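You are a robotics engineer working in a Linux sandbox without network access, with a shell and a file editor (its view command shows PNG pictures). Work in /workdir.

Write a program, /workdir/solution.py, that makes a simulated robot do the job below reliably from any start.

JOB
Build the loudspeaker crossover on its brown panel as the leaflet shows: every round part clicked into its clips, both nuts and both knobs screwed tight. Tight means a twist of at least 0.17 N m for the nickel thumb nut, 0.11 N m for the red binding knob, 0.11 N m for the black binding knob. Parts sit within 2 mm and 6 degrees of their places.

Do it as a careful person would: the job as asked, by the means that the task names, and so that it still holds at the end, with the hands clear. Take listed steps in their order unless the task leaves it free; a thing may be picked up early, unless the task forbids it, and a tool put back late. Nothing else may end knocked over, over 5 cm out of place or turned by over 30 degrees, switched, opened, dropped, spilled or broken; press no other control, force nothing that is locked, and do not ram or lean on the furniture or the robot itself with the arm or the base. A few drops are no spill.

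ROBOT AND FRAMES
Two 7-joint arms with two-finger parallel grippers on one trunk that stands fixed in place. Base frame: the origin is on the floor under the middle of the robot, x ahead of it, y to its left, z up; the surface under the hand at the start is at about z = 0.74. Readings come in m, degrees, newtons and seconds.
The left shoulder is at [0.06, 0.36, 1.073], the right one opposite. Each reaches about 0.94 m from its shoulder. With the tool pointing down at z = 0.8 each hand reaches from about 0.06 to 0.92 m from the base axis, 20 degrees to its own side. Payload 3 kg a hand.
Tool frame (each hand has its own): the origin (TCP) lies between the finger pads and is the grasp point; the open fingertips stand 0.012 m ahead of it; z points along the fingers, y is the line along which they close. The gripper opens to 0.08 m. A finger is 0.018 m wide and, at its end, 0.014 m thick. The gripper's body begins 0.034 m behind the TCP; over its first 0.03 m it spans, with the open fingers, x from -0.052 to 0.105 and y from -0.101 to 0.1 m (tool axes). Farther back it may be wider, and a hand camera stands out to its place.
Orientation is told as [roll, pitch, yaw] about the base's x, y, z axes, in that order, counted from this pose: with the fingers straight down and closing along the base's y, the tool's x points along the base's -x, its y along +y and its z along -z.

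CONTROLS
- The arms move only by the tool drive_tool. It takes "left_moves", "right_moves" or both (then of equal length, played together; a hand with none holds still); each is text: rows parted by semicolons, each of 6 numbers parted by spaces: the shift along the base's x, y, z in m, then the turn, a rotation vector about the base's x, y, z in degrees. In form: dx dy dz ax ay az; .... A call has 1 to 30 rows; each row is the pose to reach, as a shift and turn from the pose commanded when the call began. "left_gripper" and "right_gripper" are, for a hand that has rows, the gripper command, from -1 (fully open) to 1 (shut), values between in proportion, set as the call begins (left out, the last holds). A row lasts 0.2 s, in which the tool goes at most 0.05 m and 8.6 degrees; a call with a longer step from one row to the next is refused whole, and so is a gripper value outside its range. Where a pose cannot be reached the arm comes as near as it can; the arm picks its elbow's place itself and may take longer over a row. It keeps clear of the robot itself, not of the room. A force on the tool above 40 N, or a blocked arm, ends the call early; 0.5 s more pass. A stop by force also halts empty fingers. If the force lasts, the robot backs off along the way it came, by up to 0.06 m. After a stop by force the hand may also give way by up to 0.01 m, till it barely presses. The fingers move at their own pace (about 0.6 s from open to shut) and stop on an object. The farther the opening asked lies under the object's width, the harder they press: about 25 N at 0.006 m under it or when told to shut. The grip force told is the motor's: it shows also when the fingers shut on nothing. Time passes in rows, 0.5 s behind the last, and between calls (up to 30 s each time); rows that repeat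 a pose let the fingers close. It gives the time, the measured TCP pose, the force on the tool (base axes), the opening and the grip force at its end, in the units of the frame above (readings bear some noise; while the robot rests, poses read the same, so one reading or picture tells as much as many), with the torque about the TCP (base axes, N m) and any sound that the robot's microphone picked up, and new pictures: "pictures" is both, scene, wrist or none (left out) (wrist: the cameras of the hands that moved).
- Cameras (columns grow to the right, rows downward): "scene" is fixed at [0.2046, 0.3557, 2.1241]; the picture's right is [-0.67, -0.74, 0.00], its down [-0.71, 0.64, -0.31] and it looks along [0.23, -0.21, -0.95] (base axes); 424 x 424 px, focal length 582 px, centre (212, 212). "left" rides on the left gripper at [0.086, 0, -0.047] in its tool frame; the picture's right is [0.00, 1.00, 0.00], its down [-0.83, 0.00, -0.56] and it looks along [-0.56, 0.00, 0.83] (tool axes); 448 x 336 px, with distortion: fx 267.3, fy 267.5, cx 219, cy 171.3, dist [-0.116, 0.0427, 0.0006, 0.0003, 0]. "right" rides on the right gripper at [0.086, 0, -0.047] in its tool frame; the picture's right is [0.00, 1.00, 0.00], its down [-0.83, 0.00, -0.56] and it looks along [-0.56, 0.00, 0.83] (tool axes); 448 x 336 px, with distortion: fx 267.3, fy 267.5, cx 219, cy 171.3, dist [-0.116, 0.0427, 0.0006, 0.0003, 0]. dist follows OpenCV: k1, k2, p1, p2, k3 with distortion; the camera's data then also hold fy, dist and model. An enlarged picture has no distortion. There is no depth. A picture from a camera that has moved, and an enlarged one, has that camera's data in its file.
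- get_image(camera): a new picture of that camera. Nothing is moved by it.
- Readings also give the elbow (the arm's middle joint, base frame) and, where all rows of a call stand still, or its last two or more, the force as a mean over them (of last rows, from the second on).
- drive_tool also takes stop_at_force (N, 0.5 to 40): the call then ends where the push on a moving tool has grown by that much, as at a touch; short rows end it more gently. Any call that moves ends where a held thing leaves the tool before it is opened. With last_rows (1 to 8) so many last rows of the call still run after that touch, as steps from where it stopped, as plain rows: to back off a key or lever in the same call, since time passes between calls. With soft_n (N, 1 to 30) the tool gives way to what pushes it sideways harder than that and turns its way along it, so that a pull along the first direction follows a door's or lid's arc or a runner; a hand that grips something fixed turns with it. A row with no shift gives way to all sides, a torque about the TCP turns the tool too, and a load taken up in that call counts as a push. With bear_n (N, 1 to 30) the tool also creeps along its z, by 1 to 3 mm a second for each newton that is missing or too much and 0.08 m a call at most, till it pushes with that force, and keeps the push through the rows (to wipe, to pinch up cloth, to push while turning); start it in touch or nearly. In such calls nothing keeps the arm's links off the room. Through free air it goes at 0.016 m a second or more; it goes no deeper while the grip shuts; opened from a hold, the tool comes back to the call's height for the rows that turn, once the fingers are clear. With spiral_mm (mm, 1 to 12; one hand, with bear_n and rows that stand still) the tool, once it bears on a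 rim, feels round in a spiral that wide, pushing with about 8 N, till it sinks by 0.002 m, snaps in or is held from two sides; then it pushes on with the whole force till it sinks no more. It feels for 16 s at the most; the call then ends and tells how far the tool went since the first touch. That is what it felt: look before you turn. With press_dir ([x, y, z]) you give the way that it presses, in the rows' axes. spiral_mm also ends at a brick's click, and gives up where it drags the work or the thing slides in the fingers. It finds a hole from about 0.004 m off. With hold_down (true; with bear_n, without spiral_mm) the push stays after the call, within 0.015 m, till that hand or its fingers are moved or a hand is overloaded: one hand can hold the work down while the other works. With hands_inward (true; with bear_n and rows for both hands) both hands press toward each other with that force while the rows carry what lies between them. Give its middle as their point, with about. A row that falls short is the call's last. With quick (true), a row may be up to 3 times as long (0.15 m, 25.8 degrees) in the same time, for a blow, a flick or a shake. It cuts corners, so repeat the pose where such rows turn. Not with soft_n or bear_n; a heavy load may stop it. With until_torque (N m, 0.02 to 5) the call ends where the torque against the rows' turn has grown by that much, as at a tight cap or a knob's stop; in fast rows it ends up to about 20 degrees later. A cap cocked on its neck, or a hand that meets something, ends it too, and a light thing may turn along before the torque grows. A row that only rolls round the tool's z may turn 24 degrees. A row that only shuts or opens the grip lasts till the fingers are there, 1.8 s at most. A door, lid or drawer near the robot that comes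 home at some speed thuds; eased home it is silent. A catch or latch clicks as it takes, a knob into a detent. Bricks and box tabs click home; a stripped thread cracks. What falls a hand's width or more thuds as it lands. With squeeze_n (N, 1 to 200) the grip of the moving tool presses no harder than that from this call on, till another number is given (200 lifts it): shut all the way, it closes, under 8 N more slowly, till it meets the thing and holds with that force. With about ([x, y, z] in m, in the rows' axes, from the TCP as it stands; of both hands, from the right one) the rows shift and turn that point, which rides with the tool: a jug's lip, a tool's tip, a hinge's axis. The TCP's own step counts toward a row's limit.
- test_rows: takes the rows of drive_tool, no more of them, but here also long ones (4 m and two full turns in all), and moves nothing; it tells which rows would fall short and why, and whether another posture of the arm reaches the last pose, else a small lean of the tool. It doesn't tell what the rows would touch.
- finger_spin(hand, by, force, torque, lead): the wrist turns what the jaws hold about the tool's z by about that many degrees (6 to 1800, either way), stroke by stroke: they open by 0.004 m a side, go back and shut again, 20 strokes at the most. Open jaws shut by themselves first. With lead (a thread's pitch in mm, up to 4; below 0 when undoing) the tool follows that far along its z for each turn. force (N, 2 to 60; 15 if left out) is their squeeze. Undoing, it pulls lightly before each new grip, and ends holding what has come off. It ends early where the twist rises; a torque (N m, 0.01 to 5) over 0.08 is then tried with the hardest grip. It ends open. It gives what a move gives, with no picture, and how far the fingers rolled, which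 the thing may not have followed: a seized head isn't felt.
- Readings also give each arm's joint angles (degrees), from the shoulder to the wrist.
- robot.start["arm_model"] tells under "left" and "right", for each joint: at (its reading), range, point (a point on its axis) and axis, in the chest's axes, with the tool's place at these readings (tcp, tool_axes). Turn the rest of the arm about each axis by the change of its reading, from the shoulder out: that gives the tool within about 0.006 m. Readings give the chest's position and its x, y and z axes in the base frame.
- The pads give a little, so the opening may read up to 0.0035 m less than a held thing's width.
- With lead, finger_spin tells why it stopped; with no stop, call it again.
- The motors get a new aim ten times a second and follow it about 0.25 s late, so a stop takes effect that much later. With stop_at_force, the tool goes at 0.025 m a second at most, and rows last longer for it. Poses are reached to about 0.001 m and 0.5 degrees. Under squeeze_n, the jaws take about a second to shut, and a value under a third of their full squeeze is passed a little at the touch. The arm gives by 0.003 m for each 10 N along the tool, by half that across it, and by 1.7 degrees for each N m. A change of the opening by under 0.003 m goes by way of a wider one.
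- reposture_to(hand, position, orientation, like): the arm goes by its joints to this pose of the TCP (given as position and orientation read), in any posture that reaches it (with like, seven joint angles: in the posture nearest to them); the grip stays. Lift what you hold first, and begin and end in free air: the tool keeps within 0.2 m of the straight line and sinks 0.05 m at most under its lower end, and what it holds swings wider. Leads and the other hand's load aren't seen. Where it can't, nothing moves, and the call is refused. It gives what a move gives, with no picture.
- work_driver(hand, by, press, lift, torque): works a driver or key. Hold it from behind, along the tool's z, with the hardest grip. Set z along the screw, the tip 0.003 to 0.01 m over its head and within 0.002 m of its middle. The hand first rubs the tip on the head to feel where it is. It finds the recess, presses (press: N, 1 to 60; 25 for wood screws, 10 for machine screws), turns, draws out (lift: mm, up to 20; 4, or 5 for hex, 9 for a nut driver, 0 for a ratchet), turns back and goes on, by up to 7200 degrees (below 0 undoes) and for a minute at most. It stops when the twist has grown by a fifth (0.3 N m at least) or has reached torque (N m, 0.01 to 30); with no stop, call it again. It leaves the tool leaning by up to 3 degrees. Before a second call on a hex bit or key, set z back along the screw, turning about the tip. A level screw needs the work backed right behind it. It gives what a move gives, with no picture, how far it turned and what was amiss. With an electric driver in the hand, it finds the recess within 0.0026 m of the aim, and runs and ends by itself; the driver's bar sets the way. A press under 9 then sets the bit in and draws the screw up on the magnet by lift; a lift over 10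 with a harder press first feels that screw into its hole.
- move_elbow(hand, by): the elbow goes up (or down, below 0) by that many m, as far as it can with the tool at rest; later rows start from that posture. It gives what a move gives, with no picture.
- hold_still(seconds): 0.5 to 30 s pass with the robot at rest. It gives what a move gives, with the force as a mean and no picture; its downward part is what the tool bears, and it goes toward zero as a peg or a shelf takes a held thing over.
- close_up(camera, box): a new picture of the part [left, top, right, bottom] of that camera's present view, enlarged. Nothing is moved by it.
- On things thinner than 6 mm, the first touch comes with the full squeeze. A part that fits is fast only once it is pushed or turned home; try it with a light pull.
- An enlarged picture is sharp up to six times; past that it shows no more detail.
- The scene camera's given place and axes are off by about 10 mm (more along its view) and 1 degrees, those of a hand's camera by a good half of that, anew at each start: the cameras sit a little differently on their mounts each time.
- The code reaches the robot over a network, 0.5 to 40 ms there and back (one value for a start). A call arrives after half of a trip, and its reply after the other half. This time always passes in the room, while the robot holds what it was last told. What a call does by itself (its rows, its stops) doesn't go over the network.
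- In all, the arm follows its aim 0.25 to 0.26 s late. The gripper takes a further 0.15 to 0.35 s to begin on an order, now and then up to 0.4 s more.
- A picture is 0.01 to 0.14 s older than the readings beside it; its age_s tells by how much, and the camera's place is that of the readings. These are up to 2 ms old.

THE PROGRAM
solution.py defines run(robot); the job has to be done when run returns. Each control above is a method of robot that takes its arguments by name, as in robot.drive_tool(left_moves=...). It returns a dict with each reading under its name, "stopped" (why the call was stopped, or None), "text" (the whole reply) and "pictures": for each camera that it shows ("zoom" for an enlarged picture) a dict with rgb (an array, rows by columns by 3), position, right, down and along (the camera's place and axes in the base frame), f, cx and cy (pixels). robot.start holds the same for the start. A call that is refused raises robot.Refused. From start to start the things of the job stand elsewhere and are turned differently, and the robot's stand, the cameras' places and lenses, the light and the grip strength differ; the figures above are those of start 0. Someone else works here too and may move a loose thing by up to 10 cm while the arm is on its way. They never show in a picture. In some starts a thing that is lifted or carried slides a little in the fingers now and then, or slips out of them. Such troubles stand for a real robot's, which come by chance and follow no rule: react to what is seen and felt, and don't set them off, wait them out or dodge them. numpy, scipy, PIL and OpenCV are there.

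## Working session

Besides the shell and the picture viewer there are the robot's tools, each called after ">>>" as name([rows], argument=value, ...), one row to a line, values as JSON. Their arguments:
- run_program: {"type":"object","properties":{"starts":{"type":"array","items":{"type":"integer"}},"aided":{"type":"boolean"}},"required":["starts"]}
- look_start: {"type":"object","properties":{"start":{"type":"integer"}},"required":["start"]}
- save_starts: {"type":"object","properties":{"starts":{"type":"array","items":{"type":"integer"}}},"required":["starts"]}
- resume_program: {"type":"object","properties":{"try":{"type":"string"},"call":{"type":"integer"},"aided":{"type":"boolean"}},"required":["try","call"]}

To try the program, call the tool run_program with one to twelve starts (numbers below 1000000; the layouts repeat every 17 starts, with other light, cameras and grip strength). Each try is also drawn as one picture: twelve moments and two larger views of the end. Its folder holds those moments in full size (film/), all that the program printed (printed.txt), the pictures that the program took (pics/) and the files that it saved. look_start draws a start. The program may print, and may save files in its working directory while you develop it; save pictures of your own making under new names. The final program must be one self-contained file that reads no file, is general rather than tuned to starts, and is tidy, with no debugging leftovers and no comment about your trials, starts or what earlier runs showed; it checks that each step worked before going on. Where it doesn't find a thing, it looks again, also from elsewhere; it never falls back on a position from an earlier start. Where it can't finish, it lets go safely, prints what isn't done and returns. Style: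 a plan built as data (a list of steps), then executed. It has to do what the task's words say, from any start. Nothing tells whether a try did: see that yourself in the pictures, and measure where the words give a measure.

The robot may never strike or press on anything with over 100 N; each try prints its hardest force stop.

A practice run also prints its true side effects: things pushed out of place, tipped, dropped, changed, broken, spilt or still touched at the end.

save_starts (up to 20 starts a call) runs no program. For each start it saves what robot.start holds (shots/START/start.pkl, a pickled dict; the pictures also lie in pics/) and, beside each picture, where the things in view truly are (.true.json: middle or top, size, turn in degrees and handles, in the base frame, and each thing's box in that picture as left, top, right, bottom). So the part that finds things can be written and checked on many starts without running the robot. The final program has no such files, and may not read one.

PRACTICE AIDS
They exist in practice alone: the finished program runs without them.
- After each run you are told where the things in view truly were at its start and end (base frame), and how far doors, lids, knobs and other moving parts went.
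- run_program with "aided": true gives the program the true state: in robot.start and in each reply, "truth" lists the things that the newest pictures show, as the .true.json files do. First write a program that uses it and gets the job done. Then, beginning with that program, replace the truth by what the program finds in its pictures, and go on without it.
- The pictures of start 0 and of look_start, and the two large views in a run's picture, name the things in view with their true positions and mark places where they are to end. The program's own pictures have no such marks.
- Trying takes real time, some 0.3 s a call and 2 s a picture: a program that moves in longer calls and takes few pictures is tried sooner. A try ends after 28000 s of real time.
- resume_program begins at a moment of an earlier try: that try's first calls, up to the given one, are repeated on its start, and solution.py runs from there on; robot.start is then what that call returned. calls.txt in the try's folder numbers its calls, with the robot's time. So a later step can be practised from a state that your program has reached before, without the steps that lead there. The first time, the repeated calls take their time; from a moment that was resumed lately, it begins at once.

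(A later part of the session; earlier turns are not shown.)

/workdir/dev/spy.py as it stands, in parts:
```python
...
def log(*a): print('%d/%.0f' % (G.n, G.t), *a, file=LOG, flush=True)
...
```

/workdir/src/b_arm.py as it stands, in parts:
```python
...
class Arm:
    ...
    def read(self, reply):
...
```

```bash
cd /workdir; cat src/b_arm.py; cat dev/spy.py
```

```text
# ---------------------------------------------------------------- the arms

class Arm:
    """One arm with its gripper and camera. The camera's told place is off by bias in the base frame, and by mount in
    its own axes; white is what it shows for a neutral grey."""

    def __init__(self, robot, side, sounds):
        self.robot, self.side, self.sounds = robot, side, sounds
        self.outward = 1 if side == 'left' else -1
        self.mount, self.bias, self.white = np.zeros(6), np.zeros(3), np.zeros(3)
        self.unloaded, self.still = np.zeros(3), True
        self.shoulder = np.add(robot.start['chest position'], np.array(
            robot.start['arm_model'][side]['point'][0]) @ np.array(robot.start['chest axes']))
        self.lens = self.read(robot.start)['pictures'][side]
        view = View(self.lens)
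        self.lens_place = self.axes.T @ (view.place - self.place)
        self.lens_axes = self.axes.T @ view.axes

    def call(self, control, **arguments):
        try:
            reply = getattr(self.robot, control)(**arguments)
        except self.robot.Refused as error:
            raise Trouble('the robot refused %s for its %s arm' % (control, self.side)) from error
        self.sounds += [word for word in str(reply.get('heard')).replace(',', ' ').split() if word in ('snap', 'pop')]
        return reply

    def read(self, reply):
        self.reply = reply
        self.place = np.array(reply[self.side + '_position'], float)
        self.axes = attitude(*reply[self.side + '_orientation'])
        self.force = np.array(reply.get(self.side + '_mean force', reply[self.side + '_wrist_force']), float)
        self.width = reply[self.side + '_grip_width']
        self.joints = np.array(reply[self.side + '_joint angles'], float)
        return reply

    def drive(self, rows, opening=None, **options):
        options[self.side + '_moves'] = '; '.join(' '.join('%.5f' % v for v in row) for row in rows)
        if opening is not None:
            options[self.side + '_gripper'] = float(np.clip(1 - opening / 0.04, -1, 1))
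        self.still = not np.any(rows)
        return self.read(self.call('drive_tool', **options))

    def come_to_rest(self):
        """Waits for the arm to stand still, as a picture is a little older than the pose that is told with it."""
        if not self.still:
            self.read(self.call('hold_still', seconds=0.5))
        self.still = True

    def shift(self, by, pace=0.04, rest=0, **options):
        """A straight move; pace is the length of a row, rest the number of rows that stand still at the end."""
        count = min(30 - rest, max(1, math.ceil(np.linalg.norm(by) / pace)))
        return self.drive([np.r_[by, 0, 0, 0] * min(1, (i + 1) / count) for i in range(count + rest)], **options)

    def bearing(self, places):
        """The yaw at which the wrist's last joint reads zero with the tool at these places."""
        return np.degrees(np.arctan2(places[..., 1] - self.shoulder[1], places[..., 0] - self.shoulder[0]))

    def wrist_turn(self, places, axes):
        """About what the wrist's last joint reads at these poses."""
        return wrap(self.outward * (lean_and_yaw(axes)[1] - self.bearing(places)) + 45) - 45

    def slack(self, places, axes):
        """How much farther from the shoulder the wrist could still go at these poses of the tool."""
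        along = axes[..., 2]
        away = places - WRIST_RISE * along - self.shoulder
        rise = (away * along).sum(-1)
        out = np.sqrt((away ** 2).sum(-1) - rise ** 2)
        return WRIST_REACH - np.hypot(rise, out - WRIST_OFFSET)

    def strain(self, places, axes):
        """A cost on poses near the end of the arm's reach or of the wrist's range."""
        away = (places - self.shoulder) * [1, 1, 0]
        distance = np.linalg.norm(away, axis=-1)
        forward = np.degrees(np.arctan2((axes[..., 2] * away).sum(-1) / distance, -axes[..., 2, 2]))
        slack, wrist = self.slack(places, axes), np.abs(self.wrist_turn(places, axes) + 45)
        barred = (slack < 0.012) | (wrist > 145) | (forward > np.maximum(15 + 100 * (distance - 0.5), 5))
        across = np.maximum(-self.outward * places[..., 1] - 0.2, 0)
        cramped = np.maximum(0.04 - slack, 0) + np.maximum(0.45 - distance, 0) / 3
        return BARRED * barred + 60 * (cramped + across) + (np.maximum(wrist - 70, 0) / 60) ** 2

    def within_reach(self, place, axes):
        """The place, drawn toward the shoulder as far as it takes to reach it."""
        lack = max(0.02 - self.slack(np.asarray(place), axes), 0)
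        return place + 1.1 * lack * unit((self.shoulder - place) * [1, 1, 0])

    def way(self, place, axes, length, angle):
        """Poses [place, lean, yaw] from here to there, that turn the wrist the way round which its range allows."""
        lean, yaw = lean_and_yaw(self.axes)
        near = self.bearing(self.place) + self.outward * self.joints[6]
        start = np.r_[self.place, lean, near + wrap(yaw - near)]
        end = np.r_[place, lean_and_yaw(axes)[0], self.bearing(place) + self.outward * self.wrist_turn(place, axes)]
        count = max(np.linalg.norm((end - start)[:3]) / length, np.linalg.norm((end - start)[3:]) / angle, 1)
        return np.linspace(start, end, math.ceil(count) + 1)

    def move(self, place, axes=None, brisk=False, **options):
        """A move through free air."""
        poses = self.way(np.asarray(place), self.axes if axes is None else axes, *((0.07, 18) if brisk else (0.03, 8)))
        batch = 9 if brisk and abs(poses[-1, 6] - poses[0, 6]) > 160 else 20
        for first in range(0, len(poses) - 1, batch):
            base, *ahead = poses[first:first + batch + 1]
            rows = [np.r_[pose[:3] - base[:3], turn_between(leaning(base), leaning(pose))] for pose in ahead]
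            if brisk:
                rows, options['quick'] = rows + rows[-1:] * (first + batch + 1 >= len(poses)), True
            stop = self.drive(rows, **options)['stopped']
            if stop:
                why = 'lost what it held' if 'left the tool' in stop else 'was stopped on its way'
                raise Trouble('the %s arm %s' % (self.side, why))

    def drift(self, place, axes):
        """The shift and turn to a pose nearby, less those that are too fine for the joints."""
        by = np.r_[place - self.place, turn_between(self.axes, axes)]
        return by * (np.abs(by) > np.repeat([0.00035, 0.35], 3))

    def settle(self, place, axes, within=0.0005):
        """Brings the tool to a pose nearby as exactly as it goes."""
        for _ in range(5):
            by = self.drift(place, axes)
            aside = np.linalg.norm(np.cross(by[:3], axes[:, 2]))
            if aside < within and np.abs(by[:3]).max() < 0.002 and np.linalg.norm(by[3:]) < 0.7:
                return
            count = math.ceil(max(np.linalg.norm(by[:3]) / 0.01, np.linalg.norm(by[3:]) / 6))
            self.drive(np.linspace(0, by, count + 1)[1:])
        by = self.drift(place, axes)
        if np.linalg.norm(by[:3]) > 0.003 or np.linalg.norm(by[3:]) > 3:
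            raise Trouble('the %s arm falls short of its aim' % self.side)

    def creep(self, place, axes, way, stride, pace, force):
        """Feels its way to a pose, putting its drift right after each stride. Tells whether it met something."""
        unloaded = self.force
        for _ in range(math.ceil((place - self.place) @ way / stride) + 1):
            left = (place - self.place) @ way
            if left < 0.0005:
                break
            by = 0.8 * self.drift(place - left * way, axes) + np.r_[min(left, stride) * way, 0, 0, 0]
            count = math.ceil(max(np.linalg.norm(by[:3]) / pace, np.linalg.norm(by[3:]) / 4))
            reply = self.drive(np.linspace(0, by, count + 1)[1:], stop_at_force=force)
            if reply['stopped'] or (unloaded - self.force) @ way > force:
                return True
        return False

    def tare(self):
        """Takes the force on the tool, as it stands free, for no load."""
        self.shift(np.zeros(3), rest=2)
        self.unloaded = self.force

    def press(self, place, axes, limit):
        """Pushes down to a pose a little at a time, till it is there or pushes with the limit (N). It gives way to
        what pushes it aside."""
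        line = place[:2]
        for _ in range(40):
            load, left = self.force - self.unloaded, self.place[2] - place[2]
            trace('press', ((self.place - place) * 1000).round(1), load.round(1), self.reply[self.side + '_torque'], self.width, self.sounds)  #DEV
            if left < 0.0004 or load[2] > limit:
                return
            by = np.zeros(6)
            if np.linalg.norm(load[:2]) > 2:
                by[:2] = GIVE[:2] * load[:2] + 0.0002 * unit(load[:2])
                line = self.place[:2] + 0.0003 * unit(load[:2])
            elif load[2] < 3:
                by = 0.8 * self.drift(np.r_[line, self.place[2]], axes)
            by[2] = -min(left, 0.003, (limit + 1.5 - load[2]) * GIVE[2])
            if self.drive([by / 2, by, by, by])['stopped']:
                raise Trouble('the %s arm was stopped while it pressed' % self.side)

    def ease(self):
        """Takes the load off the tool."""
        self.shift(GIVE * (self.force - self.unloaded), pace=0.003, rest=2)

    def lift_off(self):
        """Takes the load off the tool and rises a little, so that the fingertips touch nothing as they open."""
        height = self.place[2] + 0.001
        self.ease()
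        for _ in range(4):
            if self.place[2] < height:
                self.shift(0.0015 * UP, rest=1)

    def tug(self):
        """Pulls up lightly; tells whether the held thing is fast."""
        self.ease()
        height = self.place[2]
        for _ in range(8):
            self.shift(0.0006 * UP, rest=3)
            trace('tug', round((self.place[2] - height) * 1000, 1), (self.force - self.unloaded).round(1))  #DEV
            if self.force[2] - self.unloaded[2] < -1.8:
                self.shift(-0.0012 * UP)
                return True
            if self.place[2] > height + 0.0018:
                break
        return False

    def raise_elbow(self):
        """Brings the elbow back up where turning the wrist has swung it aside."""
        self.read(self.call('move_elbow', hand=self.side, by=0.3))
        self.still = False

    def unwind(self):
        """Goes by the joints from a high place to the ready pose, in the arm's plain posture."""
        self.read(self.call('reposture_to', hand=self.side, position=list(READY * np.array([1, self.outward, 1])),
                            orientation=[0, 0, 0], like=PLAIN_POSTURE))
        self.still = False

    def grip(self, opening, **options):
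        self.drive([np.zeros(6)], opening, **options)

    def roll(self, degrees, sink=0.0, pace=22, **options):
        """Turns the tool about the vertical, sinking as it goes. Returns the turn that it made."""
        before, count = self.joints[6], math.ceil(abs(degrees) / pace)
        self.drive([np.array([0, 0, -sink, 0, 0, degrees]) * (i + 1) / count for i in range(count)], **options)
        return self.outward * (self.joints[6] - before)

    def roll_left(self, sense):
        """How far the wrist can still turn the tool anticlockwise (sense 1) or clockwise (-1), seen from above."""
        return 150 - sense * self.outward * (self.joints[6] + 45)

    def camera_at(self, place, axes):
        """The hand's camera, without a picture, as it stands at that pose of the tool."""
        right, down, along = (axes @ self.lens_axes).T
        return View(dict(self.lens, position=place + axes @ self.lens_place, right=right, down=down, along=along),
                    self.mount)

    def facing(self, target, distance, axes, low=-0.1):
        """Where the tool goes for its camera to see the target from that distance; low shifts it in the picture."""
        return np.asarray(target) - distance * (axes @ self.lens_axes @ unit([0, low, 1])) - axes @ self.lens_place

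    def view(self, picture):
        return View(dict(picture, position=picture['position'] - self.bias), self.mount)

    def picture(self):
        self.come_to_rest()
        return self.view(self.call('get_image', camera=self.side)['pictures'][self.side])

    def zoom(self, box):
        self.come_to_rest()
        return self.view(self.call('close_up', camera=self.side, box=[int(v) for v in box])['pictures']['zoom'])

    def zoom_on(self, target, radius):
        """An enlarged picture of what lies within radius of the target."""
        camera = self.camera_at(self.place, self.axes)
        half = np.clip(camera.focal[0] * radius / np.linalg.norm(target - camera.place), 28, 166) * np.array([4 / 3, 1])
        middle = np.clip(camera.pixel(target), half, camera.size - half)
        return self.zoom(np.r_[np.ceil(middle - half), np.floor(middle + half)])

    def tiles(self):
        """The camera's view above the fingers as four enlarged pictures."""
        return [self.zoom([left, top, left + 200, top + 132]) for top in (0, 110) for left in (30, 218)]

    def sight(self):
        view, valid = joined(self.tiles())
        return Sight(view, self.white, valid).packed()


def calibrate(arm, rough):
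    """Looks at the panel from several sides, to learn how the camera sits and what it takes for white. Returns the
    panel's place."""
    slack = np.array([0.01, 0.01, 0.002, 0.02, 0.005, 0.005, 0.012, 0.01, 0.01, 0.01])
    views, lines, stations = [], [], []
    arm.bias, arm.mount = np.zeros(3), np.zeros(6)
    for aside, distance, lean in CALIBRATION_VIEWS:
        axes = attitude(*lean)
        arm.move(arm.within_reach(arm.facing(panel_to_base(rough, [0, aside, 0]), distance, axes), axes), axes, True)
        whole = arm.picture()
        stations.append((whole.told_place - arm.place, arm.axes))
        if not views:
            _, rough, scale = spot_panel(whole)
            arm.mount = np.r_[whole.told_axes.T @ (rough[:3] - whole.place) * (1 - 1 / scale), 0, 0, 0]
            prior, state = np.r_[rough, np.zeros(6)], np.r_[rough, arm.mount]
        tiles = arm.tiles()
        views, lines = views + tiles, lines + lock_on_panel(tiles, state[:4], arm.mount, 16)
        for spread in (3, 0.7, 0.15):
            state, misses = fit_lines(views, lines, prior, slack, state, spread)
        arm.mount = state[4:]

    def lens_misses(x):
        return np.concatenate([x[:3] + axes @ x[3:] - out for out, axes in stations])

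    start = np.r_[0, 0, 0, arm.lens_place]
    arm.bias, arm.lens_place = robust_fit(lens_misses, start, start, np.repeat([0.001, 0.005], 3), 0.0003).reshape(2, 3)
    for view in views:
        view.told_place = view.told_place - arm.bias
    slack[2] = 0.00001
    for spread in (2, 0.5, 0.15):
        state, misses = fit_lines(views, lines, prior, slack, state, spread)
    arm.mount = state[4:]
    log('calibrated', arm.side, np.round(state * 1000, 1), len(misses), round(np.mean(misses < 0.3), 2), (arm.bias * 1000).round(1), (arm.lens_place * 1000).round(1))  #DEV
    if len(misses) < 600 or np.mean(misses < 0.3) < 0.65:
        raise Trouble('the %s camera\'s views of the panel do not agree' % arm.side)
    maps = [view.top_view(state[:2] - [0.07, 0.115], (70, 115), 2 * MM, state[2]) for view in views[:8]]
    arm.white = np.median(np.vstack([log_colour(image)[seen] for image, seen in maps]), 0) - PANEL_COLOUR
    return np.r_[state[:2], PANEL_Z, state[3]]

import pickle, time, traceback
np.set_printoptions(suppress=True, linewidth=250, precision=4)
LOG = open('log.txt', 'w'); CALLS = open('moves.txt', 'w'); KEPT = []
LIMIT = 3200
class G: t = 0; n = 0; truth = {}; off = None; panel = None; robot = None; fresh = []; real = time.time()
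def trace(*a): print('   ', *a, file=CALLS, flush=True)
def log(*a): print('%d/%.0f' % (G.n, G.t), *a, file=LOG, flush=True)
class Spy:
    def __init__(s, robot): s.r = robot; s.start = robot.start; s.Refused = robot.Refused; G.robot = s; s.note(robot.start)
    def note(s, r):
        G.t = r.get('time_s', G.t)
        if r.get('truth'):
            G.fresh = r['truth']
            for t in r['truth']:
                if 'panel' in t['name']: G.panel = (np.array(t['centre']), t['yaw'], G.t)
    def __getattr__(s, n):
        def f(**k):
            G.n += 1
            if G.t > LIMIT: log('TIME LIMIT'); raise SystemError('time limit')
            try: r = getattr(s.r, n)(**k)
            except s.Refused as e: log('REFUSED', n, k, e); raise
            s.note(r)
            heard = [l for l in r['text'].split('\n') if l.startswith('heard') or 'short' in l]
            if heard: log('  ', n, heard, r.get('heard'))
            if n == 'move_elbow': log('elbow', r[k['hand'] + '_elbow'], r[k['hand'] + '_joint angles'], r['stopped'])
            if n == 'drive_tool':
                side = 'left' if 'left_moves' in k else 'right'; rows = k[side + '_moves'].split(';')
                print(G.n, G.t, side[0], len(rows), np.array(rows[-1].split(), float), {a: b for a, b in k.items() if 'moves' not in a}, '->', r[side + '_position'], r[side + '_orientation'], r[side + '_wrist_force'], r[side + '_torque'][2], r[side + '_grip_width'], r[side + '_finger_force'], r[side + '_joint angles'], r[side + '_elbow'], r['stopped'] and r['stopped'][:70], heard, file=CALLS, flush=True)
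                if r['stopped'] and 'grew by the amount' not in r['stopped']: log('   stop:', r['stopped'][:150])
            return r
        return f
def true_panel(panel):
    if G.panel is None or G.t - G.panel[2] > 3: return ''
    G.off = np.zeros(3)
    return 'TRUE err %s yaw %.1f/%.0f' % (((panel[:2] - G.off[:2] - G.panel[0][:2]) * 1000).round(1), np.degrees(panel[3]), G.panel[1])
def nearest(part):
    c = [t for t in G.fresh if t['name'] == part.kind.name]
    return min(c, key=lambda t: np.linalg.norm(t['centre'] - part.centre)) if c else None
def true_error(part):
    t = nearest(part)
    return '' if t is None else 'TRUE err %s tilt %s' % (((part.centre - (0 if G.off is None else G.off) - t['centre']) * 1000).round(1), t['tilt'])
def true_part(part):
    if not G.truth_on: return ''
    side = min(('left', 'right'), key=lambda s: np.linalg.norm(G.bench.arms[s == 'right'].place - part.centre))
    G.robot.close_up(camera=side, box=[190, 240, 250, 285]); t = nearest(part)
    return '' if t is None else 'TRUE %s yaw %s tilt %s' % (t['centre'], t['yaw'], t['tilt'])
def draw(view, part):
    rgb = view.rgb.copy(); k = part.kind; a = part.axis; eye = view.place - part.centre; e1 = unit(eye - (eye @ a) * a + 1e-9); F = np.c_[e1, np.cross(a, e1), a]; e = eye @ F / .001
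    r = k.rims; vis = np.maximum(((e - r[:, :3]) * r[:, 6:9]).sum(1), ((e - r[:, :3]) * r[:, 9:12]).sum(1)) > 0
    f = k.flanks; c = np.minimum(f[:, 0] / e[0], 1); P = np.vstack([r[vis, :3], np.c_[f[:, 0] * c, f[:, 0] * f[:, 2] * np.sqrt(1 - c * c), f[:, 1]]])
    for p in view.pixel(part.centre + P @ F.T * .001): cv2.circle(rgb, tuple(np.rint(p * 16).astype(int).tolist()), 20, (255, 0, 255), -1, cv2.LINE_AA, 4)
    return rgb
def packed(sg): 
    d = dict(sg.view.__dict__); d['rgb'] = cv2.imencode('.png', sg.view.rgb)[1]
    return d, np.packbits(sg.valid), np.median((log_colour(cv2.GaussianBlur(sg.view.rgb.astype(np.float32), (0, 0), .9)) - sg.colour)[::20, ::20].reshape(-1, 3), 0)
def keep(tag, what, sights):
    if tag == 'map':
        G.bench = what; G.truth_on = 'truth' in G.robot.start
        rec = dict(P=what.panel, parts=[(p.kind.name, p.centre, p.axis, p.match) for p in what.loose])
    else:
        rec = dict(part=(what.kind.name, what.centre, what.axis, what.match), tool=(G.bench.arm.place, G.bench.arm.axes), truth=nearest(what), off=G.off)
        cv2.imwrite('k%04d_%s.jpg' % (G.n, tag), np.hstack([cv2.resize(draw(s.view, what), (448, 336)) for s in sights])[..., ::-1])
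    pickle.dump(dict(rec, tag=tag, n=G.n, views=[packed(s) for s in sights]), open('k%04d_%s.pkl' % (G.n, tag), 'wb'))
def last_checks(bench):
    try:
        if bench.table and not bench.held:
            P = bench.panel; bench.find_panel(); log('spot again', bench.spot_panel() - P)
    except Trouble as e: log('last checks', e)
def report(bench):
    log('END done', len(bench.done), 'real %.0f' % (time.time() - G.real), 'panel', bench.panel)
_run = run
def run(robot):
    try: _run(robot)
    except Exception: log(traceback.format_exc()); raise
```

```bash
cd /workdir; awk '$1>=249 && $1<=266' runs/033_start112/moves.txt | cut -c1-330; echo; awk '$1>=223 && $1<=240' runs/033_start117/moves.txt | cut -c1-330; ls runs/033_start112 | head -30
```

```text
249 180.5 l 2 [ 0.0004 -0.0007 -0.0131 -0.     -0.     -0.3895] {} -> [0.3987, -0.0684, 0.7708] [-0.2, 0.2, -90.6] [0.4, 0.0, -0.7] 0.01 0.0278 0.0 [27.1, 34.1, 21.9, 124.6, -28.3, 26.3, -19.2] [0.26, 0.225, 1.2933] None []
250 182.0 l 5 [ 0.     -0.0004 -0.009   0.      0.      0.    ] {'stop_at_force': 5} -> [0.3989, -0.0687, 0.7622] [-0.2, 0.2, -90.5] [0.3, -0.2, 0.7] 0.02 0.0278 0.0 [27.7, 35.3, 21.1, 124.2, -29.0, 25.5, -18.7] [0.2654, 0.2207, 1.2834] None []
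251 183.3 l 4 [ 0.      0.     -0.0076  0.      0.      0.    ] {'stop_at_force': 5} -> [0.3988, -0.0684, 0.755] [-0.2, 0.2, -90.5] [0.2, 0.6, -0.1] 0.01 0.0278 0.2 [28.2, 36.3, 20.5, 123.8, -29.6, 24.8, -18.2] [0.2648, 0.2175, 1.2831] None []
252 184.4 l 1 [0. 0. 0. 0. 0. 0.] {'squeeze_n': 30, 'left_gripper': 1.0} -> [0.3988, -0.0684, 0.7549] [-0.2, 0.2, -90.5] [0.6, -1.0, 0.1] -0.03 0.0128 26.9 [28.2, 36.3, 20.5, 123.8, -29.6, 24.8, -18.3] [0.2648, 0.2175, 1.2831] None []
253 185.5 l 3 [ 0.    -0.     0.012  0.     0.     0.   ] {'stop_at_force': 10} -> [0.3996, -0.0692, 0.7662] [-0.2, 0.2, -90.5] [0.3, 0.4, -0.5] -0.02 0.0126 27.3 [27.4, 34.9, 21.5, 124.2, -28.7, 26.0, -19.0] [0.2602, 0.218, 1.2863] None []
256 187.6 l 2 [0.    0.    0.036 0.    0.    0.   ] {} -> [0.3989, -0.0683, 0.8015] [-0.2, 0.3, -90.5] [0.4, -0.1, 0.1] 0.02 0.0126 27.1 [24.8, 29.9, 24.8, 126.0, -25.4, 29.2, -21.2] [0.2482, 0.2351, 1.3099] None []
257 189.0 l 4 [ 0.097  -0.0275  0.013  -0.8741 -0.1965  0.5358] {} -> [0.497, -0.0969, 0.8142] [-0.2, -0.9, -90.1] [0.1, -0.3, 0.0] -0.01 0.0 21.4 [22.7, 38.6, 24.3, 107.9, -23.3, 37.9, -29.3] [0.2839, 0.2261, 1.273] None []
263 191.2 l 5 [0.   0.   0.02 0.   0.   0.  ] {'stop_at_force': 6} -> [0.4965, -0.0968, 0.8149] [-0.1, -1.0, -90.1] [-0.2, 0.1, 0.1] 0.0 0.0 21.4 [22.7, 38.4, 24.4, 108.1, -23.3, 37.8, -29.3] [0.28, 0.2326, 1.2744] stopped in row 1 (left hand): the held thing left the tool; the comman []
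264 191.9 l 1 [0. 0. 0. 0. 0. 0.] {'left_gripper': 1.0} -> [0.4964, -0.0969, 0.8151] [-0.1, -1.0, -90.1] [1.1, 0.5, -0.1] 0.04 0.0 21.7 [22.7, 38.4, 24.4, 108.1, -23.3, 37.8, -29.3] [0.28, 0.2326, 1.2744] None []
265 193.8 l 7 [-0.13    0.0694  0.1449  0.8648  0.7063 90.0983] {'quick': True} -> [0.3659, -0.0276, 0.9607] [0.1, 0.0, 0.0] [0.2, 0.1, 0.7] 0.01 0.0 20.9 [30.5, -0.1, 21.2, 136.6, 0.1, 43.6, 51.7] [0.1108, 0.298, 1.3885] None []

223 145.6 r 5 [ 0.     0.    -0.009  0.     0.     0.   ] {'stop_at_force': 5} -> [0.4067, 0.1463, 0.761] [0.0, 0.2, 172.4] [0.0, 0.2, -0.8] -0.05 0.0285 0.1 [20.8, 48.2, 35.2, 108.1, -44.4, 38.1, -88.9] [0.3036, -0.2133, 1.2357] None []
224 146.9 r 4 [ 0.0004  0.0014 -0.0063  0.      0.      0.    ] {'stop_at_force': 5} -> [0.4069, 0.148, 0.7553] [0.0, 0.2, 172.4] [-0.5, 0.3, 0.1] 0.02 0.0285 0.0 [21.3, 49.1, 34.7, 107.5, -44.8, 37.9, -88.7] [0.3083, -0.2144, 1.2317] None []
225 147.6 r 1 [ 0.      0.     -0.0006  0.      0.      0.    ] {'stop_at_force': 5} -> [0.407, 0.1479, 0.7539] [-0.1, 0.2, 172.4] [-0.4, 0.1, 0.4] 0.01 0.0285 0.1 [21.4, 49.2, 34.6, 107.4, -44.9, 37.8, -88.7] [0.3086, -0.2127, 1.2292] None []
226 148.7 r 1 [0. 0. 0. 0. 0. 0.] {'squeeze_n': 30, 'right_gripper': 1.0} -> [0.4077, 0.1479, 0.754] [-0.2, -0.3, 172.4] [-0.8, 0.1, -0.3] 0.03 0.0129 28.9 [20.9, 49.4, 34.9, 107.3, -44.5, 37.8, -89.2] [0.3083, -0.2139, 1.225] None []
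227 149.8 r 3 [ 0.    -0.     0.012  0.     0.     0.   ] {'stop_at_force': 10} -> [0.4075, 0.149, 0.766] [-0.2, -0.3, 172.4] [1.0, 0.0, -1.1] -0.02 0.0129 28.9 [20.3, 48.1, 35.9, 107.8, -43.6, 38.7, -89.7] [0.3076, -0.2201, 1.2345] None []
230 151.9 r 2 [0.     0.     0.0367 0.     0.     0.    ] {} -> [0.4067, 0.1483, 0.8028] [-0.2, -0.3, 172.4] [0.3, 0.1, -0.7] 0.01 0.0129 29.2 [18.0, 43.8, 38.9, 109.7, -40.7, 41.2, -91.2] [0.296, -0.2275, 1.2587] None []
231 154.6 r 11 [  0.089   -0.195    0.0112   0.4305   0.6664 -82.4698] {} -> [0.4952, -0.0471, 0.8139] [0.1, -1.0, 89.8] [0.6, 0.6, 0.6] 0.05 0.0001 21.3 [7.8, 26.8, 25.7, 129.2, -22.7, 27.8, -38.6] [0.263, -0.2942, 1.3221] None []
237 156.8 r 5 [0.   0.   0.02 0.   0.   0.  ] {'stop_at_force': 6} -> [0.4953, -0.047, 0.814] [0.1, -0.9, 90.0] [0.0, 0.4, -0.2] 0.05 0.0001 21.3 [7.8, 26.8, 25.6, 129.1, -22.8, 27.9, -38.7] [0.263, -0.2942, 1.3221] stopped in row 1 (right hand): the held thing left the tool; the comma []
238 157.5 r 1 [0. 0. 0. 0. 0. 0.] {'right_gripper': 1.0} -> [0.4953, -0.0469, 0.814] [0.1, -0.9, 90.0] [0.2, 1.1, 0.9] -0.01 0.0001 21.0 [7.8, 26.8, 25.6, 129.1, -22.8, 27.9, -38.7] [0.263, -0.2942, 1.3221] None []
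239 159.4 r 7 [ -0.1298  -0.0698   0.146   -0.7854   0.6283 -89.9987] {'quick': True} -> [0.3651, -0.1163, 0.9591] [0.3, 0.0, 0.1] [0.3, 0.0, 0.6] -0.05 0.0001 20.8 [11.2, -19.2, 28.8, 155.3, 13.9, 42.3, 28.2] [0.0175, -0.3272, 1.3938] None []
calls.txt
film
film.png
k0214_map.pkl
k0223_look.jpg
k0223_look.pkl
k0232_hold.jpg
k0232_hold.pkl
k0237_hold.jpg
k0237_hold.pkl
k0247_look.jpg
k0247_look.pkl
k0255_hold.jpg
k0255_hold.pkl
k0398_map.pkl
k0407_look.jpg
k0407_look.pkl
k0547_map.pkl
k0555_look.jpg
k0555_look.pkl
k0583_look.jpg
k0583_look.pkl
k0717_map.pkl
k0724_look.jpg
k0724_look.pkl
k0731_look.jpg
k0731_look.pkl
k0866_map.pkl
k0980_map.pkl
k0987_look.jpg
```

```bash
cd /workdir; grep -h -E "thud|lost what|slipped|left the tool" runs/0{2[3-9],3[0-3]}_*/log.txt -H | cut -c1-200
```

```text
runs/023_start34/log.txt:248/209 TROUBLE the white speaker fuse has slipped in the fingers
runs/023_start34/log.txt:630/656    stop: stopped in row 2 (left hand): the held thing left the tool; the commanded pose is now the measured one
runs/023_start34/log.txt:1176/1334 TROUBLE the large air coil has slipped in the fingers
runs/023_start34/log.txt:1177/1336    stop: stopped in row 1 (right hand): the held thing left the tool; the commanded pose is now the measured one
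runs/023_start34/log.txt:1179/1340 TROUBLE the large air coil has slipped in the fingers
runs/023_start34/log.txt:1737/1982    stop: stopped in row 8 (left hand): the held thing left the tool; the commanded pose is now the measured one
runs/023_start34/log.txt:1739/1989 TROUBLE the clamp disc has slipped in the fingers
runs/023_start38/log.txt:224/178 TROUBLE the white speaker fuse has slipped in the fingers
runs/023_start38/log.txt:1607/1809    stop: stopped in row 3 (right hand): the held thing left the tool; the commanded pose is now the measured one
runs/023_start41/log.txt:221/183    stop: stopped in row 11 (left hand): the held thing left the tool; the commanded pose is now the measured one
runs/023_start41/log.txt:1351/1572    stop: stopped in row 3 (right hand): the held thing left the tool; the commanded pose is now the measured one
runs/023_start48/log.txt:364/355 TROUBLE the green power resistor has slipped in the fingers
runs/023_start49/log.txt:1232/1461    stop: stopped in row 3 (right hand): the held thing left the tool; the commanded pose is now the measured one
runs/023_start49/log.txt:1363/1662    stop: stopped in row 3 (right hand): the held thing left the tool; the commanded pose is now the measured one
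runs/023_start49/log.txt:1363/1662 TROUBLE the nickel thumb nut has slipped in the fingers
runs/026_start56/log.txt:1290/1241    stop: stopped in row 3 (right hand): the held thing left the tool; the commanded pose is now the measured one
runs/026_start56/log.txt:1318/1267    stop: stopped in row 10 (right hand): the held thing left the tool; the commanded pose is now the measured one
runs/026_start57/log.txt:616/518    stop: stopped in row 3 (left hand): the held thing left the tool; the commanded pose is now the measured one
runs/026_start80/log.txt:1008/982    stop: stopped in row 4 (left hand): the held thing left the tool; the commanded pose is now the measured one
runs/026_start80/log.txt:1046/1025    stop: stopped in row 15 (left hand): the held thing left the tool; the commanded pose is now the measured one
runs/026_start80/log.txt:1298/1280    stop: stopped in row 3 (left hand): the held thing left the tool; the commanded pose is now the measured one
runs/026_start80/log.txt:1518/1558 TROUBLE the nickel thumb nut has slipped in the fingers
runs/027_start62/log.txt:354/287    stop: stopped in row 2 (left hand): the held thing left the tool; the commanded pose is now the measured one
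runs/027_start68/log.txt:571/486 TROUBLE the iron-cored coil has slipped in the fingers
runs/027_start68/log.txt:572/487    stop: stopped in row 2 (left hand): the held thing left the tool; the commanded pose is now the measured one
runs/028_start13/log.txt:236/161    stop: stopped in row 8 (left hand): the held thing left the tool; the commanded pose is now the measured one
runs/029_start104/log.txt:237/164    stop: stopped in row 10 (left hand): the held thing left the tool; the commanded pose is now the measured one
runs/029_start104/log.txt:237/164 TROUBLE the left arm lost what it held 
runs/029_start106/log.txt:522/430    stop: stopped in row 8 (left hand): the held thing left the tool; the commanded pose is now the measured one
runs/029_start106/log.txt:522/430 TROUBLE the left arm lost what it held 
runs/032_start103/log.txt:458/392    stop: stopped in row 8 (left hand): the held thing left the tool; the commanded pose is now the measured one
runs/032_start103/log.txt:458/392 TROUBLE the left arm lost what it held 
runs/033_start112/log.txt:258/190    hold_still ['heard: thud, thud'] thud, thud
runs/033_start112/log.txt:262/190 TROUBLE the white speaker fuse has slipped in the fingers 
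runs/033_start112/log.txt:263/191    stop: stopped in row 1 (left hand): the held thing left the tool; the commanded pose is now the measured one
runs/033_start115/log.txt:343/284    stop: stopped in row 1 (left hand): the held thing left the tool; the commanded pose is now the measured one
runs/033_start115/log.txt:343/284 TROUBLE the left arm lost what it held 
runs/033_start115/log.txt:506/424    stop: stopped in row 1 (right hand): the held thing left the tool; the commanded pose is now the measured one
runs/033_start115/log.txt:545/470    stop: stopped in row 9 (left hand): the held thing left the tool; the commanded pose is now the measured one
runs/033_start115/log.txt:545/470 TROUBLE the left arm lost what it held 
runs/033_start116/log.txt:613/553    stop: stopped in row 14 (left hand): the held thing left the tool; the commanded pose is now the measured one
runs/033_start116/log.txt:613/553 TROUBLE the left arm lost what it held 
runs/033_start117/log.txt:232/156    hold_still ['heard: thud'] thud
runs/033_start117/log.txt:236/156 TROUBLE the white speaker fuse has slipped in the fingers 
runs/033_start117/log.txt:237/157    stop: stopped in row 1 (right hand): the held thing left the tool; the commanded pose is now the measured one
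runs/033_start118/log.txt:1156/1185    stop: stopped in row 2 (right hand): the held thing left the tool; the commanded pose is now the measured one
runs/033_start118/log.txt:1156/1185 TROUBLE the right arm lost what it held 
```

```bash
cd /workdir; cat > dev/drops.py <<'E'
import re,glob
for d in sorted(glob.glob('runs/0[23]*_start*')):
    try: L=open(d+'/log.txt').read().split('\n'); M=open(d+'/moves.txt').read().split('\n')
    except: continue
    step=''; prev=None; prevl=None
    steps=[(int(l.split('/')[0]),l) for l in L if ' STEP ' in l]
    for l in M:
        m=re.match(r'(\d+) ([\d.]+) ([lr]) (\d+) \[(.*?)\] (\{.*?\}) -> \[(.*?)\] \[(.*?)\] \[(.*?)\] (\S+) (\S+) (\S+) ',l)
        if not m: continue
        n=int(m[1]); w=float(m[11]); f=float(m[12])
        if prev and prev[3]==m[3] and float(prev[12])>15 and float(prev[11])>0.008 and w<float(prev[11])-0.005 and 'gripper' not in m[6]:
            st=[s for k,s in steps if k<=n][-1:] 
            after=[x for x in L if x[:1].isdigit() and int(x.split('/')[0])>=n and (' search ' in x or ' look ' in x or 'thud' in x)][:2]
            print(d[5:],n,st[0].split('STEP')[1][:22] if st else '', '| from',prev[7],'to',m[7],'yaw',m[8].split(',')[2],'rows',m[4],'dt %.1f'%(float(m[2])-float(prev[2])), 'w',w)
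            for a in after: print('      ',a[:190])
        prev=m
E
python3 dev/drops.py
```

```text
023_start34 243  white speaker fuse (- | from 0.3991, -0.1385, 0.766 to 0.4955, -0.0449, 0.8163 yaw  -89.9 rows 4 dt 3.0 w 0.0055
       269/226 search white speaker fuse [ 0.4958 -0.0461  0.74  ] (array([ 0.4843, -0.0367,  0.7612]), array([ 0.7553, -0.6554,  0.0031]), 0.6048902702331543)
       275/238 look white speaker fuse 0.7 moved [ 0.3 -0.2  0.1] [ 0.76 -0.65  0.03] TRUE err [0.7 0.1 0.3] tilt 45
023_start34 629  iron-cored coil (-62, | from 0.7098, 0.1511, 0.7674 to 0.7096, 0.1518, 0.8167 yaw  -118.0 rows 2 dt 2.5 w 0.0161
       651/671 search iron-cored coil [0.6905 0.1496 0.74  ] (array([0.7086, 0.1413, 0.7521]), array([ 0.4978,  0.8673, -0.0036]), 0.7117478251457214)
       657/679 look iron-cored coil 0.79 moved [0.  0.  0.1] [0.49 0.87 0.01] TRUE err [0.6 0.3 0.2] tilt 28
023_start34 1171  large air coil (46, 8 | from 0.6763, -0.1622, 0.8229 to 0.6072, 0.1256, 0.8399 yaw  30.1 rows 8 dt 2.6 w 0.0486
       1200/1356 search large air coil [ 0.4005 -0.1412  0.74  ] []
       1307/1482 look large air coil 0.65 moved [-0.   0.1  0.6] [-0.36  0.93  0.02] TRUE err [0.5 0.3 0.3] tilt 90
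023_start34 1737  clamp disc (46, 88) | from 0.3988, -0.0499, 0.8169 to 0.4582, 0.0003, 0.8233 yaw  -128.5 rows 20 dt 2.3 w 0.0085
       1760/2008 search clamp disc [0.4016 0.2181 0.74  ] (array([0.4437, 0.0055, 0.7428]), array([ 0.0058, -0.0001, -1.    ]), 0.7922660708427429)
       1766/2019 look clamp disc 0.75 moved [ 0.1 -0.4 -0.1] [-0.03 -0.03 -1.  ] TRUE err [-0.2  0.1  0.7] tilt 0
023_start38 224  white speaker fuse (- | from 0.4973, 0.0025, 0.8156 to 0.4956, 0.004, 0.7887 yaw  90.0 rows 3 dt 4.6 w 0.0
       245/194 search white speaker fuse [0.4957 0.0048 0.74  ] (array([ 0.4842, -0.0927,  0.7508]), array([ 0.0123, -0.9998, -0.0165]), 0.5368940234184265)
       255/214 look white speaker fuse 0.51 moved [-2.9 -0.8  3.6] [-0.05  0.99  0.12] TRUE err [-14.7 -97.5 -15.6] tilt 0
023_start41 221  white speaker fuse (- | from 0.6197, 0.3336, 0.8137 to 0.5508, -0.0538, 0.8136 yaw  -88.9 rows 11 dt 3.0 w 0.0
       242/199 search white speaker fuse [ 0.5505 -0.0546  0.74  ] (array([0.6051, 0.1357, 0.7468]), array([-0.9999, -0.014 ,  0.0054]), 0.6315032839775085)
       248/209 look white speaker fuse 0.58 moved [-0.3 -0.3 -0.3] [-1.   -0.    0.01] TRUE err [-0.3 -0.6 -0.5] tilt 113
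023_start48 364  green power resistor  | from 0.7917, 0.3983, 0.7629 to 0.7921, 0.3973, 0.7667 yaw  -120.7 rows 3 dt 1.1 w 0.0
       386/373 search green power resistor [0.7833 0.39   0.74  ] (array([0.7805, 0.3923, 0.7463]), array([-0.3237, -0.9461,  0.0084]), 0.6078992486000061)
       393/384 look green power resistor 0.62 moved [-0.3  0.2  0.6] [-0.31 -0.95 -0.02] TRUE err [-0.8  0.5 -0.1] tilt 23
023_start49 1363  nickel thumb nut (50, | from 0.4084, -0.1972, 0.7563 to 0.4087, -0.198, 0.7694 yaw  -0.2 rows 3 dt 2.4 w 0.0001
       1384/1681 search nickel thumb nut [ 0.4094 -0.198   0.74  ] (array([ 0.4121, -0.1896,  0.7473]), array([ 0.0101, -0.0177,  0.9998]), 0.840379536151886)
       1390/1694 look nickel thumb nut 0.89 moved [-0.7  0.  -0.2] [-0.01  0.02  1.  ] TRUE err [-0.7 -0.5  0.2] tilt 0
026_start56 1318  nickel thumb nut (46, | from 0.5762, -0.24, 0.8276 to 0.6245, -0.0037, 0.8367 yaw  -3.8 rows 13 dt 2.4 w 0.0
       1339/1280 search nickel thumb nut [ 0.6257 -0.0054  0.74  ] (array([ 0.6021, -0.1029,  0.7476]), array([-0.0027,  0.0163,  0.9999]), 0.8017501831054688)
       1345/1292 look nickel thumb nut 0.83 moved [ 0.5 -0.   0.1] [0.01 0.01 1.  ] TRUE err [0.5 0.  0.6] tilt 0
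026_start57 615  yellow film capacitor | from 0.7539, 0.2218, 0.7674 to 0.752, 0.2209, 0.8267 yaw  -77.8 rows 2 dt 2.1 w 0.0
       637/531 search yellow film capacitor [0.7324 0.2249 0.74  ] (array([0.7525, 0.2236, 0.7529]), array([ 0.2105, -0.9776, -0.0016]), 0.733683168888092)
       643/537 look yellow film capacitor 0.84 moved [-0.2  0.2  0.2] [ 0.21 -0.98 -0.01] TRUE err [ 0.3 -0.2  0. ] tilt 0
026_start80 1007  large air coil (46, 8 | from 0.768, 0.0539, 0.7703 to 0.7676, 0.054, 0.8295 yaw  -0.1 rows 2 dt 2.0 w 0.0474
       1029/995 search large air coil [0.7396 0.0944 0.74  ] (array([0.7669, 0.0406, 0.7525]), array([-0.0246,  0.0107,  0.9996]), 0.7947579155350972)
       1035/1008 look large air coil 0.81 moved [-0.1  0.3  0.6] [0.   0.03 1.  ] TRUE err [-0.2 -0.2  0.2] tilt 0
026_start80 1046  large air coil (46, 8 | from 0.7675, 0.0404, 0.8284 to 0.6738, 0.1931, 0.839 yaw  -37.5 rows 16 dt 3.4 w 0.0001
       1067/1037 search large air coil [0.6745 0.1932 0.74  ] (array([0.7048, 0.1539, 0.7629]), array([0.4104, 0.0075, 0.9119]), 0.7293990254402161)
       1073/1050 look large air coil 0.81 moved [-0.4  0.3  0.4] [0.44 0.02 0.9 ] TRUE err [-0.6  0.2  0.3] tilt 25
026_start80 1518  nickel thumb nut (50, | from 0.4494, -0.0394, 0.7616 to 0.4531, -0.0428, 0.7776 yaw  84.0 rows 3 dt 1.4 w 0.0
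       1539/1571 search nickel thumb nut [ 0.4512 -0.0384  0.74  ] (array([ 0.329 , -0.2346,  0.7773]), array([-0.9612, -0.0338, -0.2739]), 0.5418884801864624)
       1549/1597 look nickel thumb nut 0.5 moved [ 6.8 -5.5  0.7] [ 0.9  -0.   -0.43] TRUE err [-102.2 -203.1   26. ] tilt 90
027_start62 354  green power resistor  | from 0.6253, 0.4127, 0.7789 to 0.6248, 0.4132, 0.7944 yaw  38.1 rows 2 dt 2.3 w 0.0239
       376/300 search green power resistor [0.625  0.4134 0.74  ] (array([0.6104, 0.4701, 0.7463]), array([ 0.824 , -0.5665,  0.0008]), np.float64(0.6092111468315125))
       382/307 look green power resistor 0.7 moved [-0.5 -0.3  0.5] [ 0.83 -0.56 -0.01] TRUE err [-0.1 -0.2 -0.2] tilt 30
027_start68 571  iron-cored coil (-62, | from 0.4983, 0.1249, 0.8228 to 0.4989, 0.1246, 0.7981 yaw  -90.0 rows 3 dt 2.6 w 0.0001
       593/500 search iron-cored coil [0.4986 0.1266 0.74  ] (array([0.4955, 0.1264, 0.763 ]), array([ 0.0006, -1.    , -0.0068]), np.float64(0.5308665633201599))
       599/517 look iron-cored coil 0.76 moved [2.8 0.4 7.8] [ 0.   -1.   -0.01] TRUE err [ 0.2  0.8 -0.1] tilt 0
028_start13 236  red post collar (56,  | from 0.7581, 0.0261, 0.8046 to 0.7088, 0.0271, 0.812 yaw  -54.6 rows 11 dt 2.0 w 0.0001
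       257/173 search red post collar [0.7079 0.0285 0.74  ] (array([0.7435, 0.0264, 0.7437]), array([ 0.0052, -0.0154, -0.9999]), np.float64(0.8407137989997864))
       263/179 look red post collar 0.87 moved [0.1 0.8 0.3] [-0.02 -0.02 -1.  ] TRUE err [ 0.7  0.2 -0. ] tilt 0
029_start104 237  white speaker fuse (- | from 0.6646, 0.4108, 0.8119 to 0.5784, 0.1848, 0.8156 yaw  -23.9 rows 17 dt 2.5 w 0.0
       258/177 search white speaker fuse [0.5795 0.1867 0.74  ] (array([0.6217, 0.3214, 0.7587]), array([ 0.9963, -0.0859,  0.0082]), np.float64(0.6415793895721436))
       264/188 look white speaker fuse 0.8 moved [-0.2 -0.   0.4] [ 1.   -0.09 -0.  ] 
029_start106 522  iron-cored coil (-62, | from 0.7192, 0.1652, 0.8238 to 0.5164, 0.1738, 0.826 yaw  -92.8 rows 8 dt 2.3 w 0.0001
       543/442 search iron-cored coil [0.5167 0.1747 0.74  ] (array([0.631 , 0.1652, 0.7659]), array([-0.4025, -0.9154, -0.0028]), np.float64(0.676863317489624))
       549/452 look iron-cored coil 0.68 moved [-0.3 -0.1  0.5] [-0.4  -0.91 -0.  ] 
032_start103 458  iron-cored coil (-62, | from 0.3941, -0.0283, 0.8109 to 0.4986, 0.1827, 0.8224 yaw  -90.7 rows 8 dt 2.5 w 0.0002
       479/406 search iron-cored coil [0.4977 0.1827 0.74  ] (array([0.4532, 0.1   , 0.7517]), array([-0.1051, -0.9944, -0.011 ]), np.float64(0.703172504901886))
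       486/420 look iron-cored coil 0.8 moved [-0.2 -0.3  0.2] [-0.11 -0.99 -0.  ] TRUE err [ 1.  -0.3 -0.1] tilt 30
033_start112 257  white speaker fuse (- | from 0.3989, -0.0683, 0.8015 to 0.497, -0.0969, 0.8142 yaw  -90.1 rows 4 dt 1.4 w 0.0
       258/190    hold_still ['heard: thud, thud'] thud, thud
       283/202 search white speaker fuse [ 0.4964 -0.0975  0.74  ] []
033_start115 342  green power resistor  | from 0.738, 0.2765, 0.8181 to 0.6189, 0.0063, 0.8171 yaw  -90.2 rows 10 dt 2.6 w 0.0001
       364/297 search green power resistor [0.6182 0.0071 0.74  ] []
       485/407 look green power resistor 0.72 moved [ 0.1 -0.1  0.1] [ 0.17 -0.99  0.  ] 
033_start115 545  blue film capacitor ( | from 0.7931, 0.1948, 0.8136 to 0.6466, 0.1287, 0.8154 yaw  -53.1 rows 12 dt 2.3 w 0.0002
       566/482 search blue film capacitor [0.6466 0.1303 0.74  ] (array([0.7314, 0.165 , 0.7476]), array([ 0.9406, -0.3394, -0.0126]), np.float64(0.6003570556640625))
       572/491 look blue film capacitor 0.86 moved [ 0.2 -0.1 -0.1] [ 0.94 -0.33 -0.  ] 
033_start116 613  iron-cored coil (-62, | from 0.6925, 0.4603, 0.8222 to 0.5761, 0.2305, 0.8288 yaw  -67.9 rows 15 dt 3.2 w 0.0
       634/565 search iron-cored coil [0.5767 0.2328 0.74  ] (array([0.6549, 0.2338, 0.7524]), array([-0.9995,  0.0307,  0.0043]), np.float64(0.6559187769889832))
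       640/578 look iron-cored coil 0.82 moved [ 0.  -0.3 -0.3] [-1.    0.03  0.  ] 
033_start117 231  white speaker fuse (- | from 0.4067, 0.1483, 0.8028 to 0.4952, -0.0471, 0.8139 yaw  89.8 rows 11 dt 2.7 w 0.0001
       232/156    hold_still ['heard: thud'] thud
       257/168 search white speaker fuse [ 0.4955 -0.0467  0.74  ] (array([ 0.4792, -0.1439,  0.7464]), array([-0.0174,  0.9997, -0.017 ]), np.float64(0.521534264087677))
033_start118 1156  small air coil (50, 8 | from 0.539, -0.3265, 0.7776 to 0.5396, -0.3265, 0.8184 yaw  -10.0 rows 2 dt 2.9 w 0.0
       1177/1197 search small air coil [ 0.5394 -0.3267  0.74  ] (array([ 0.5362, -0.3341,  0.7618]), array([-0.0278,  0.0139,  0.9995]), np.float64(0.8293954730033875))
       1183/1211 look small air coil 0.93 moved [-0.3 -0.  -0. ] [ 0.03 -0.01  1.  ] 
```

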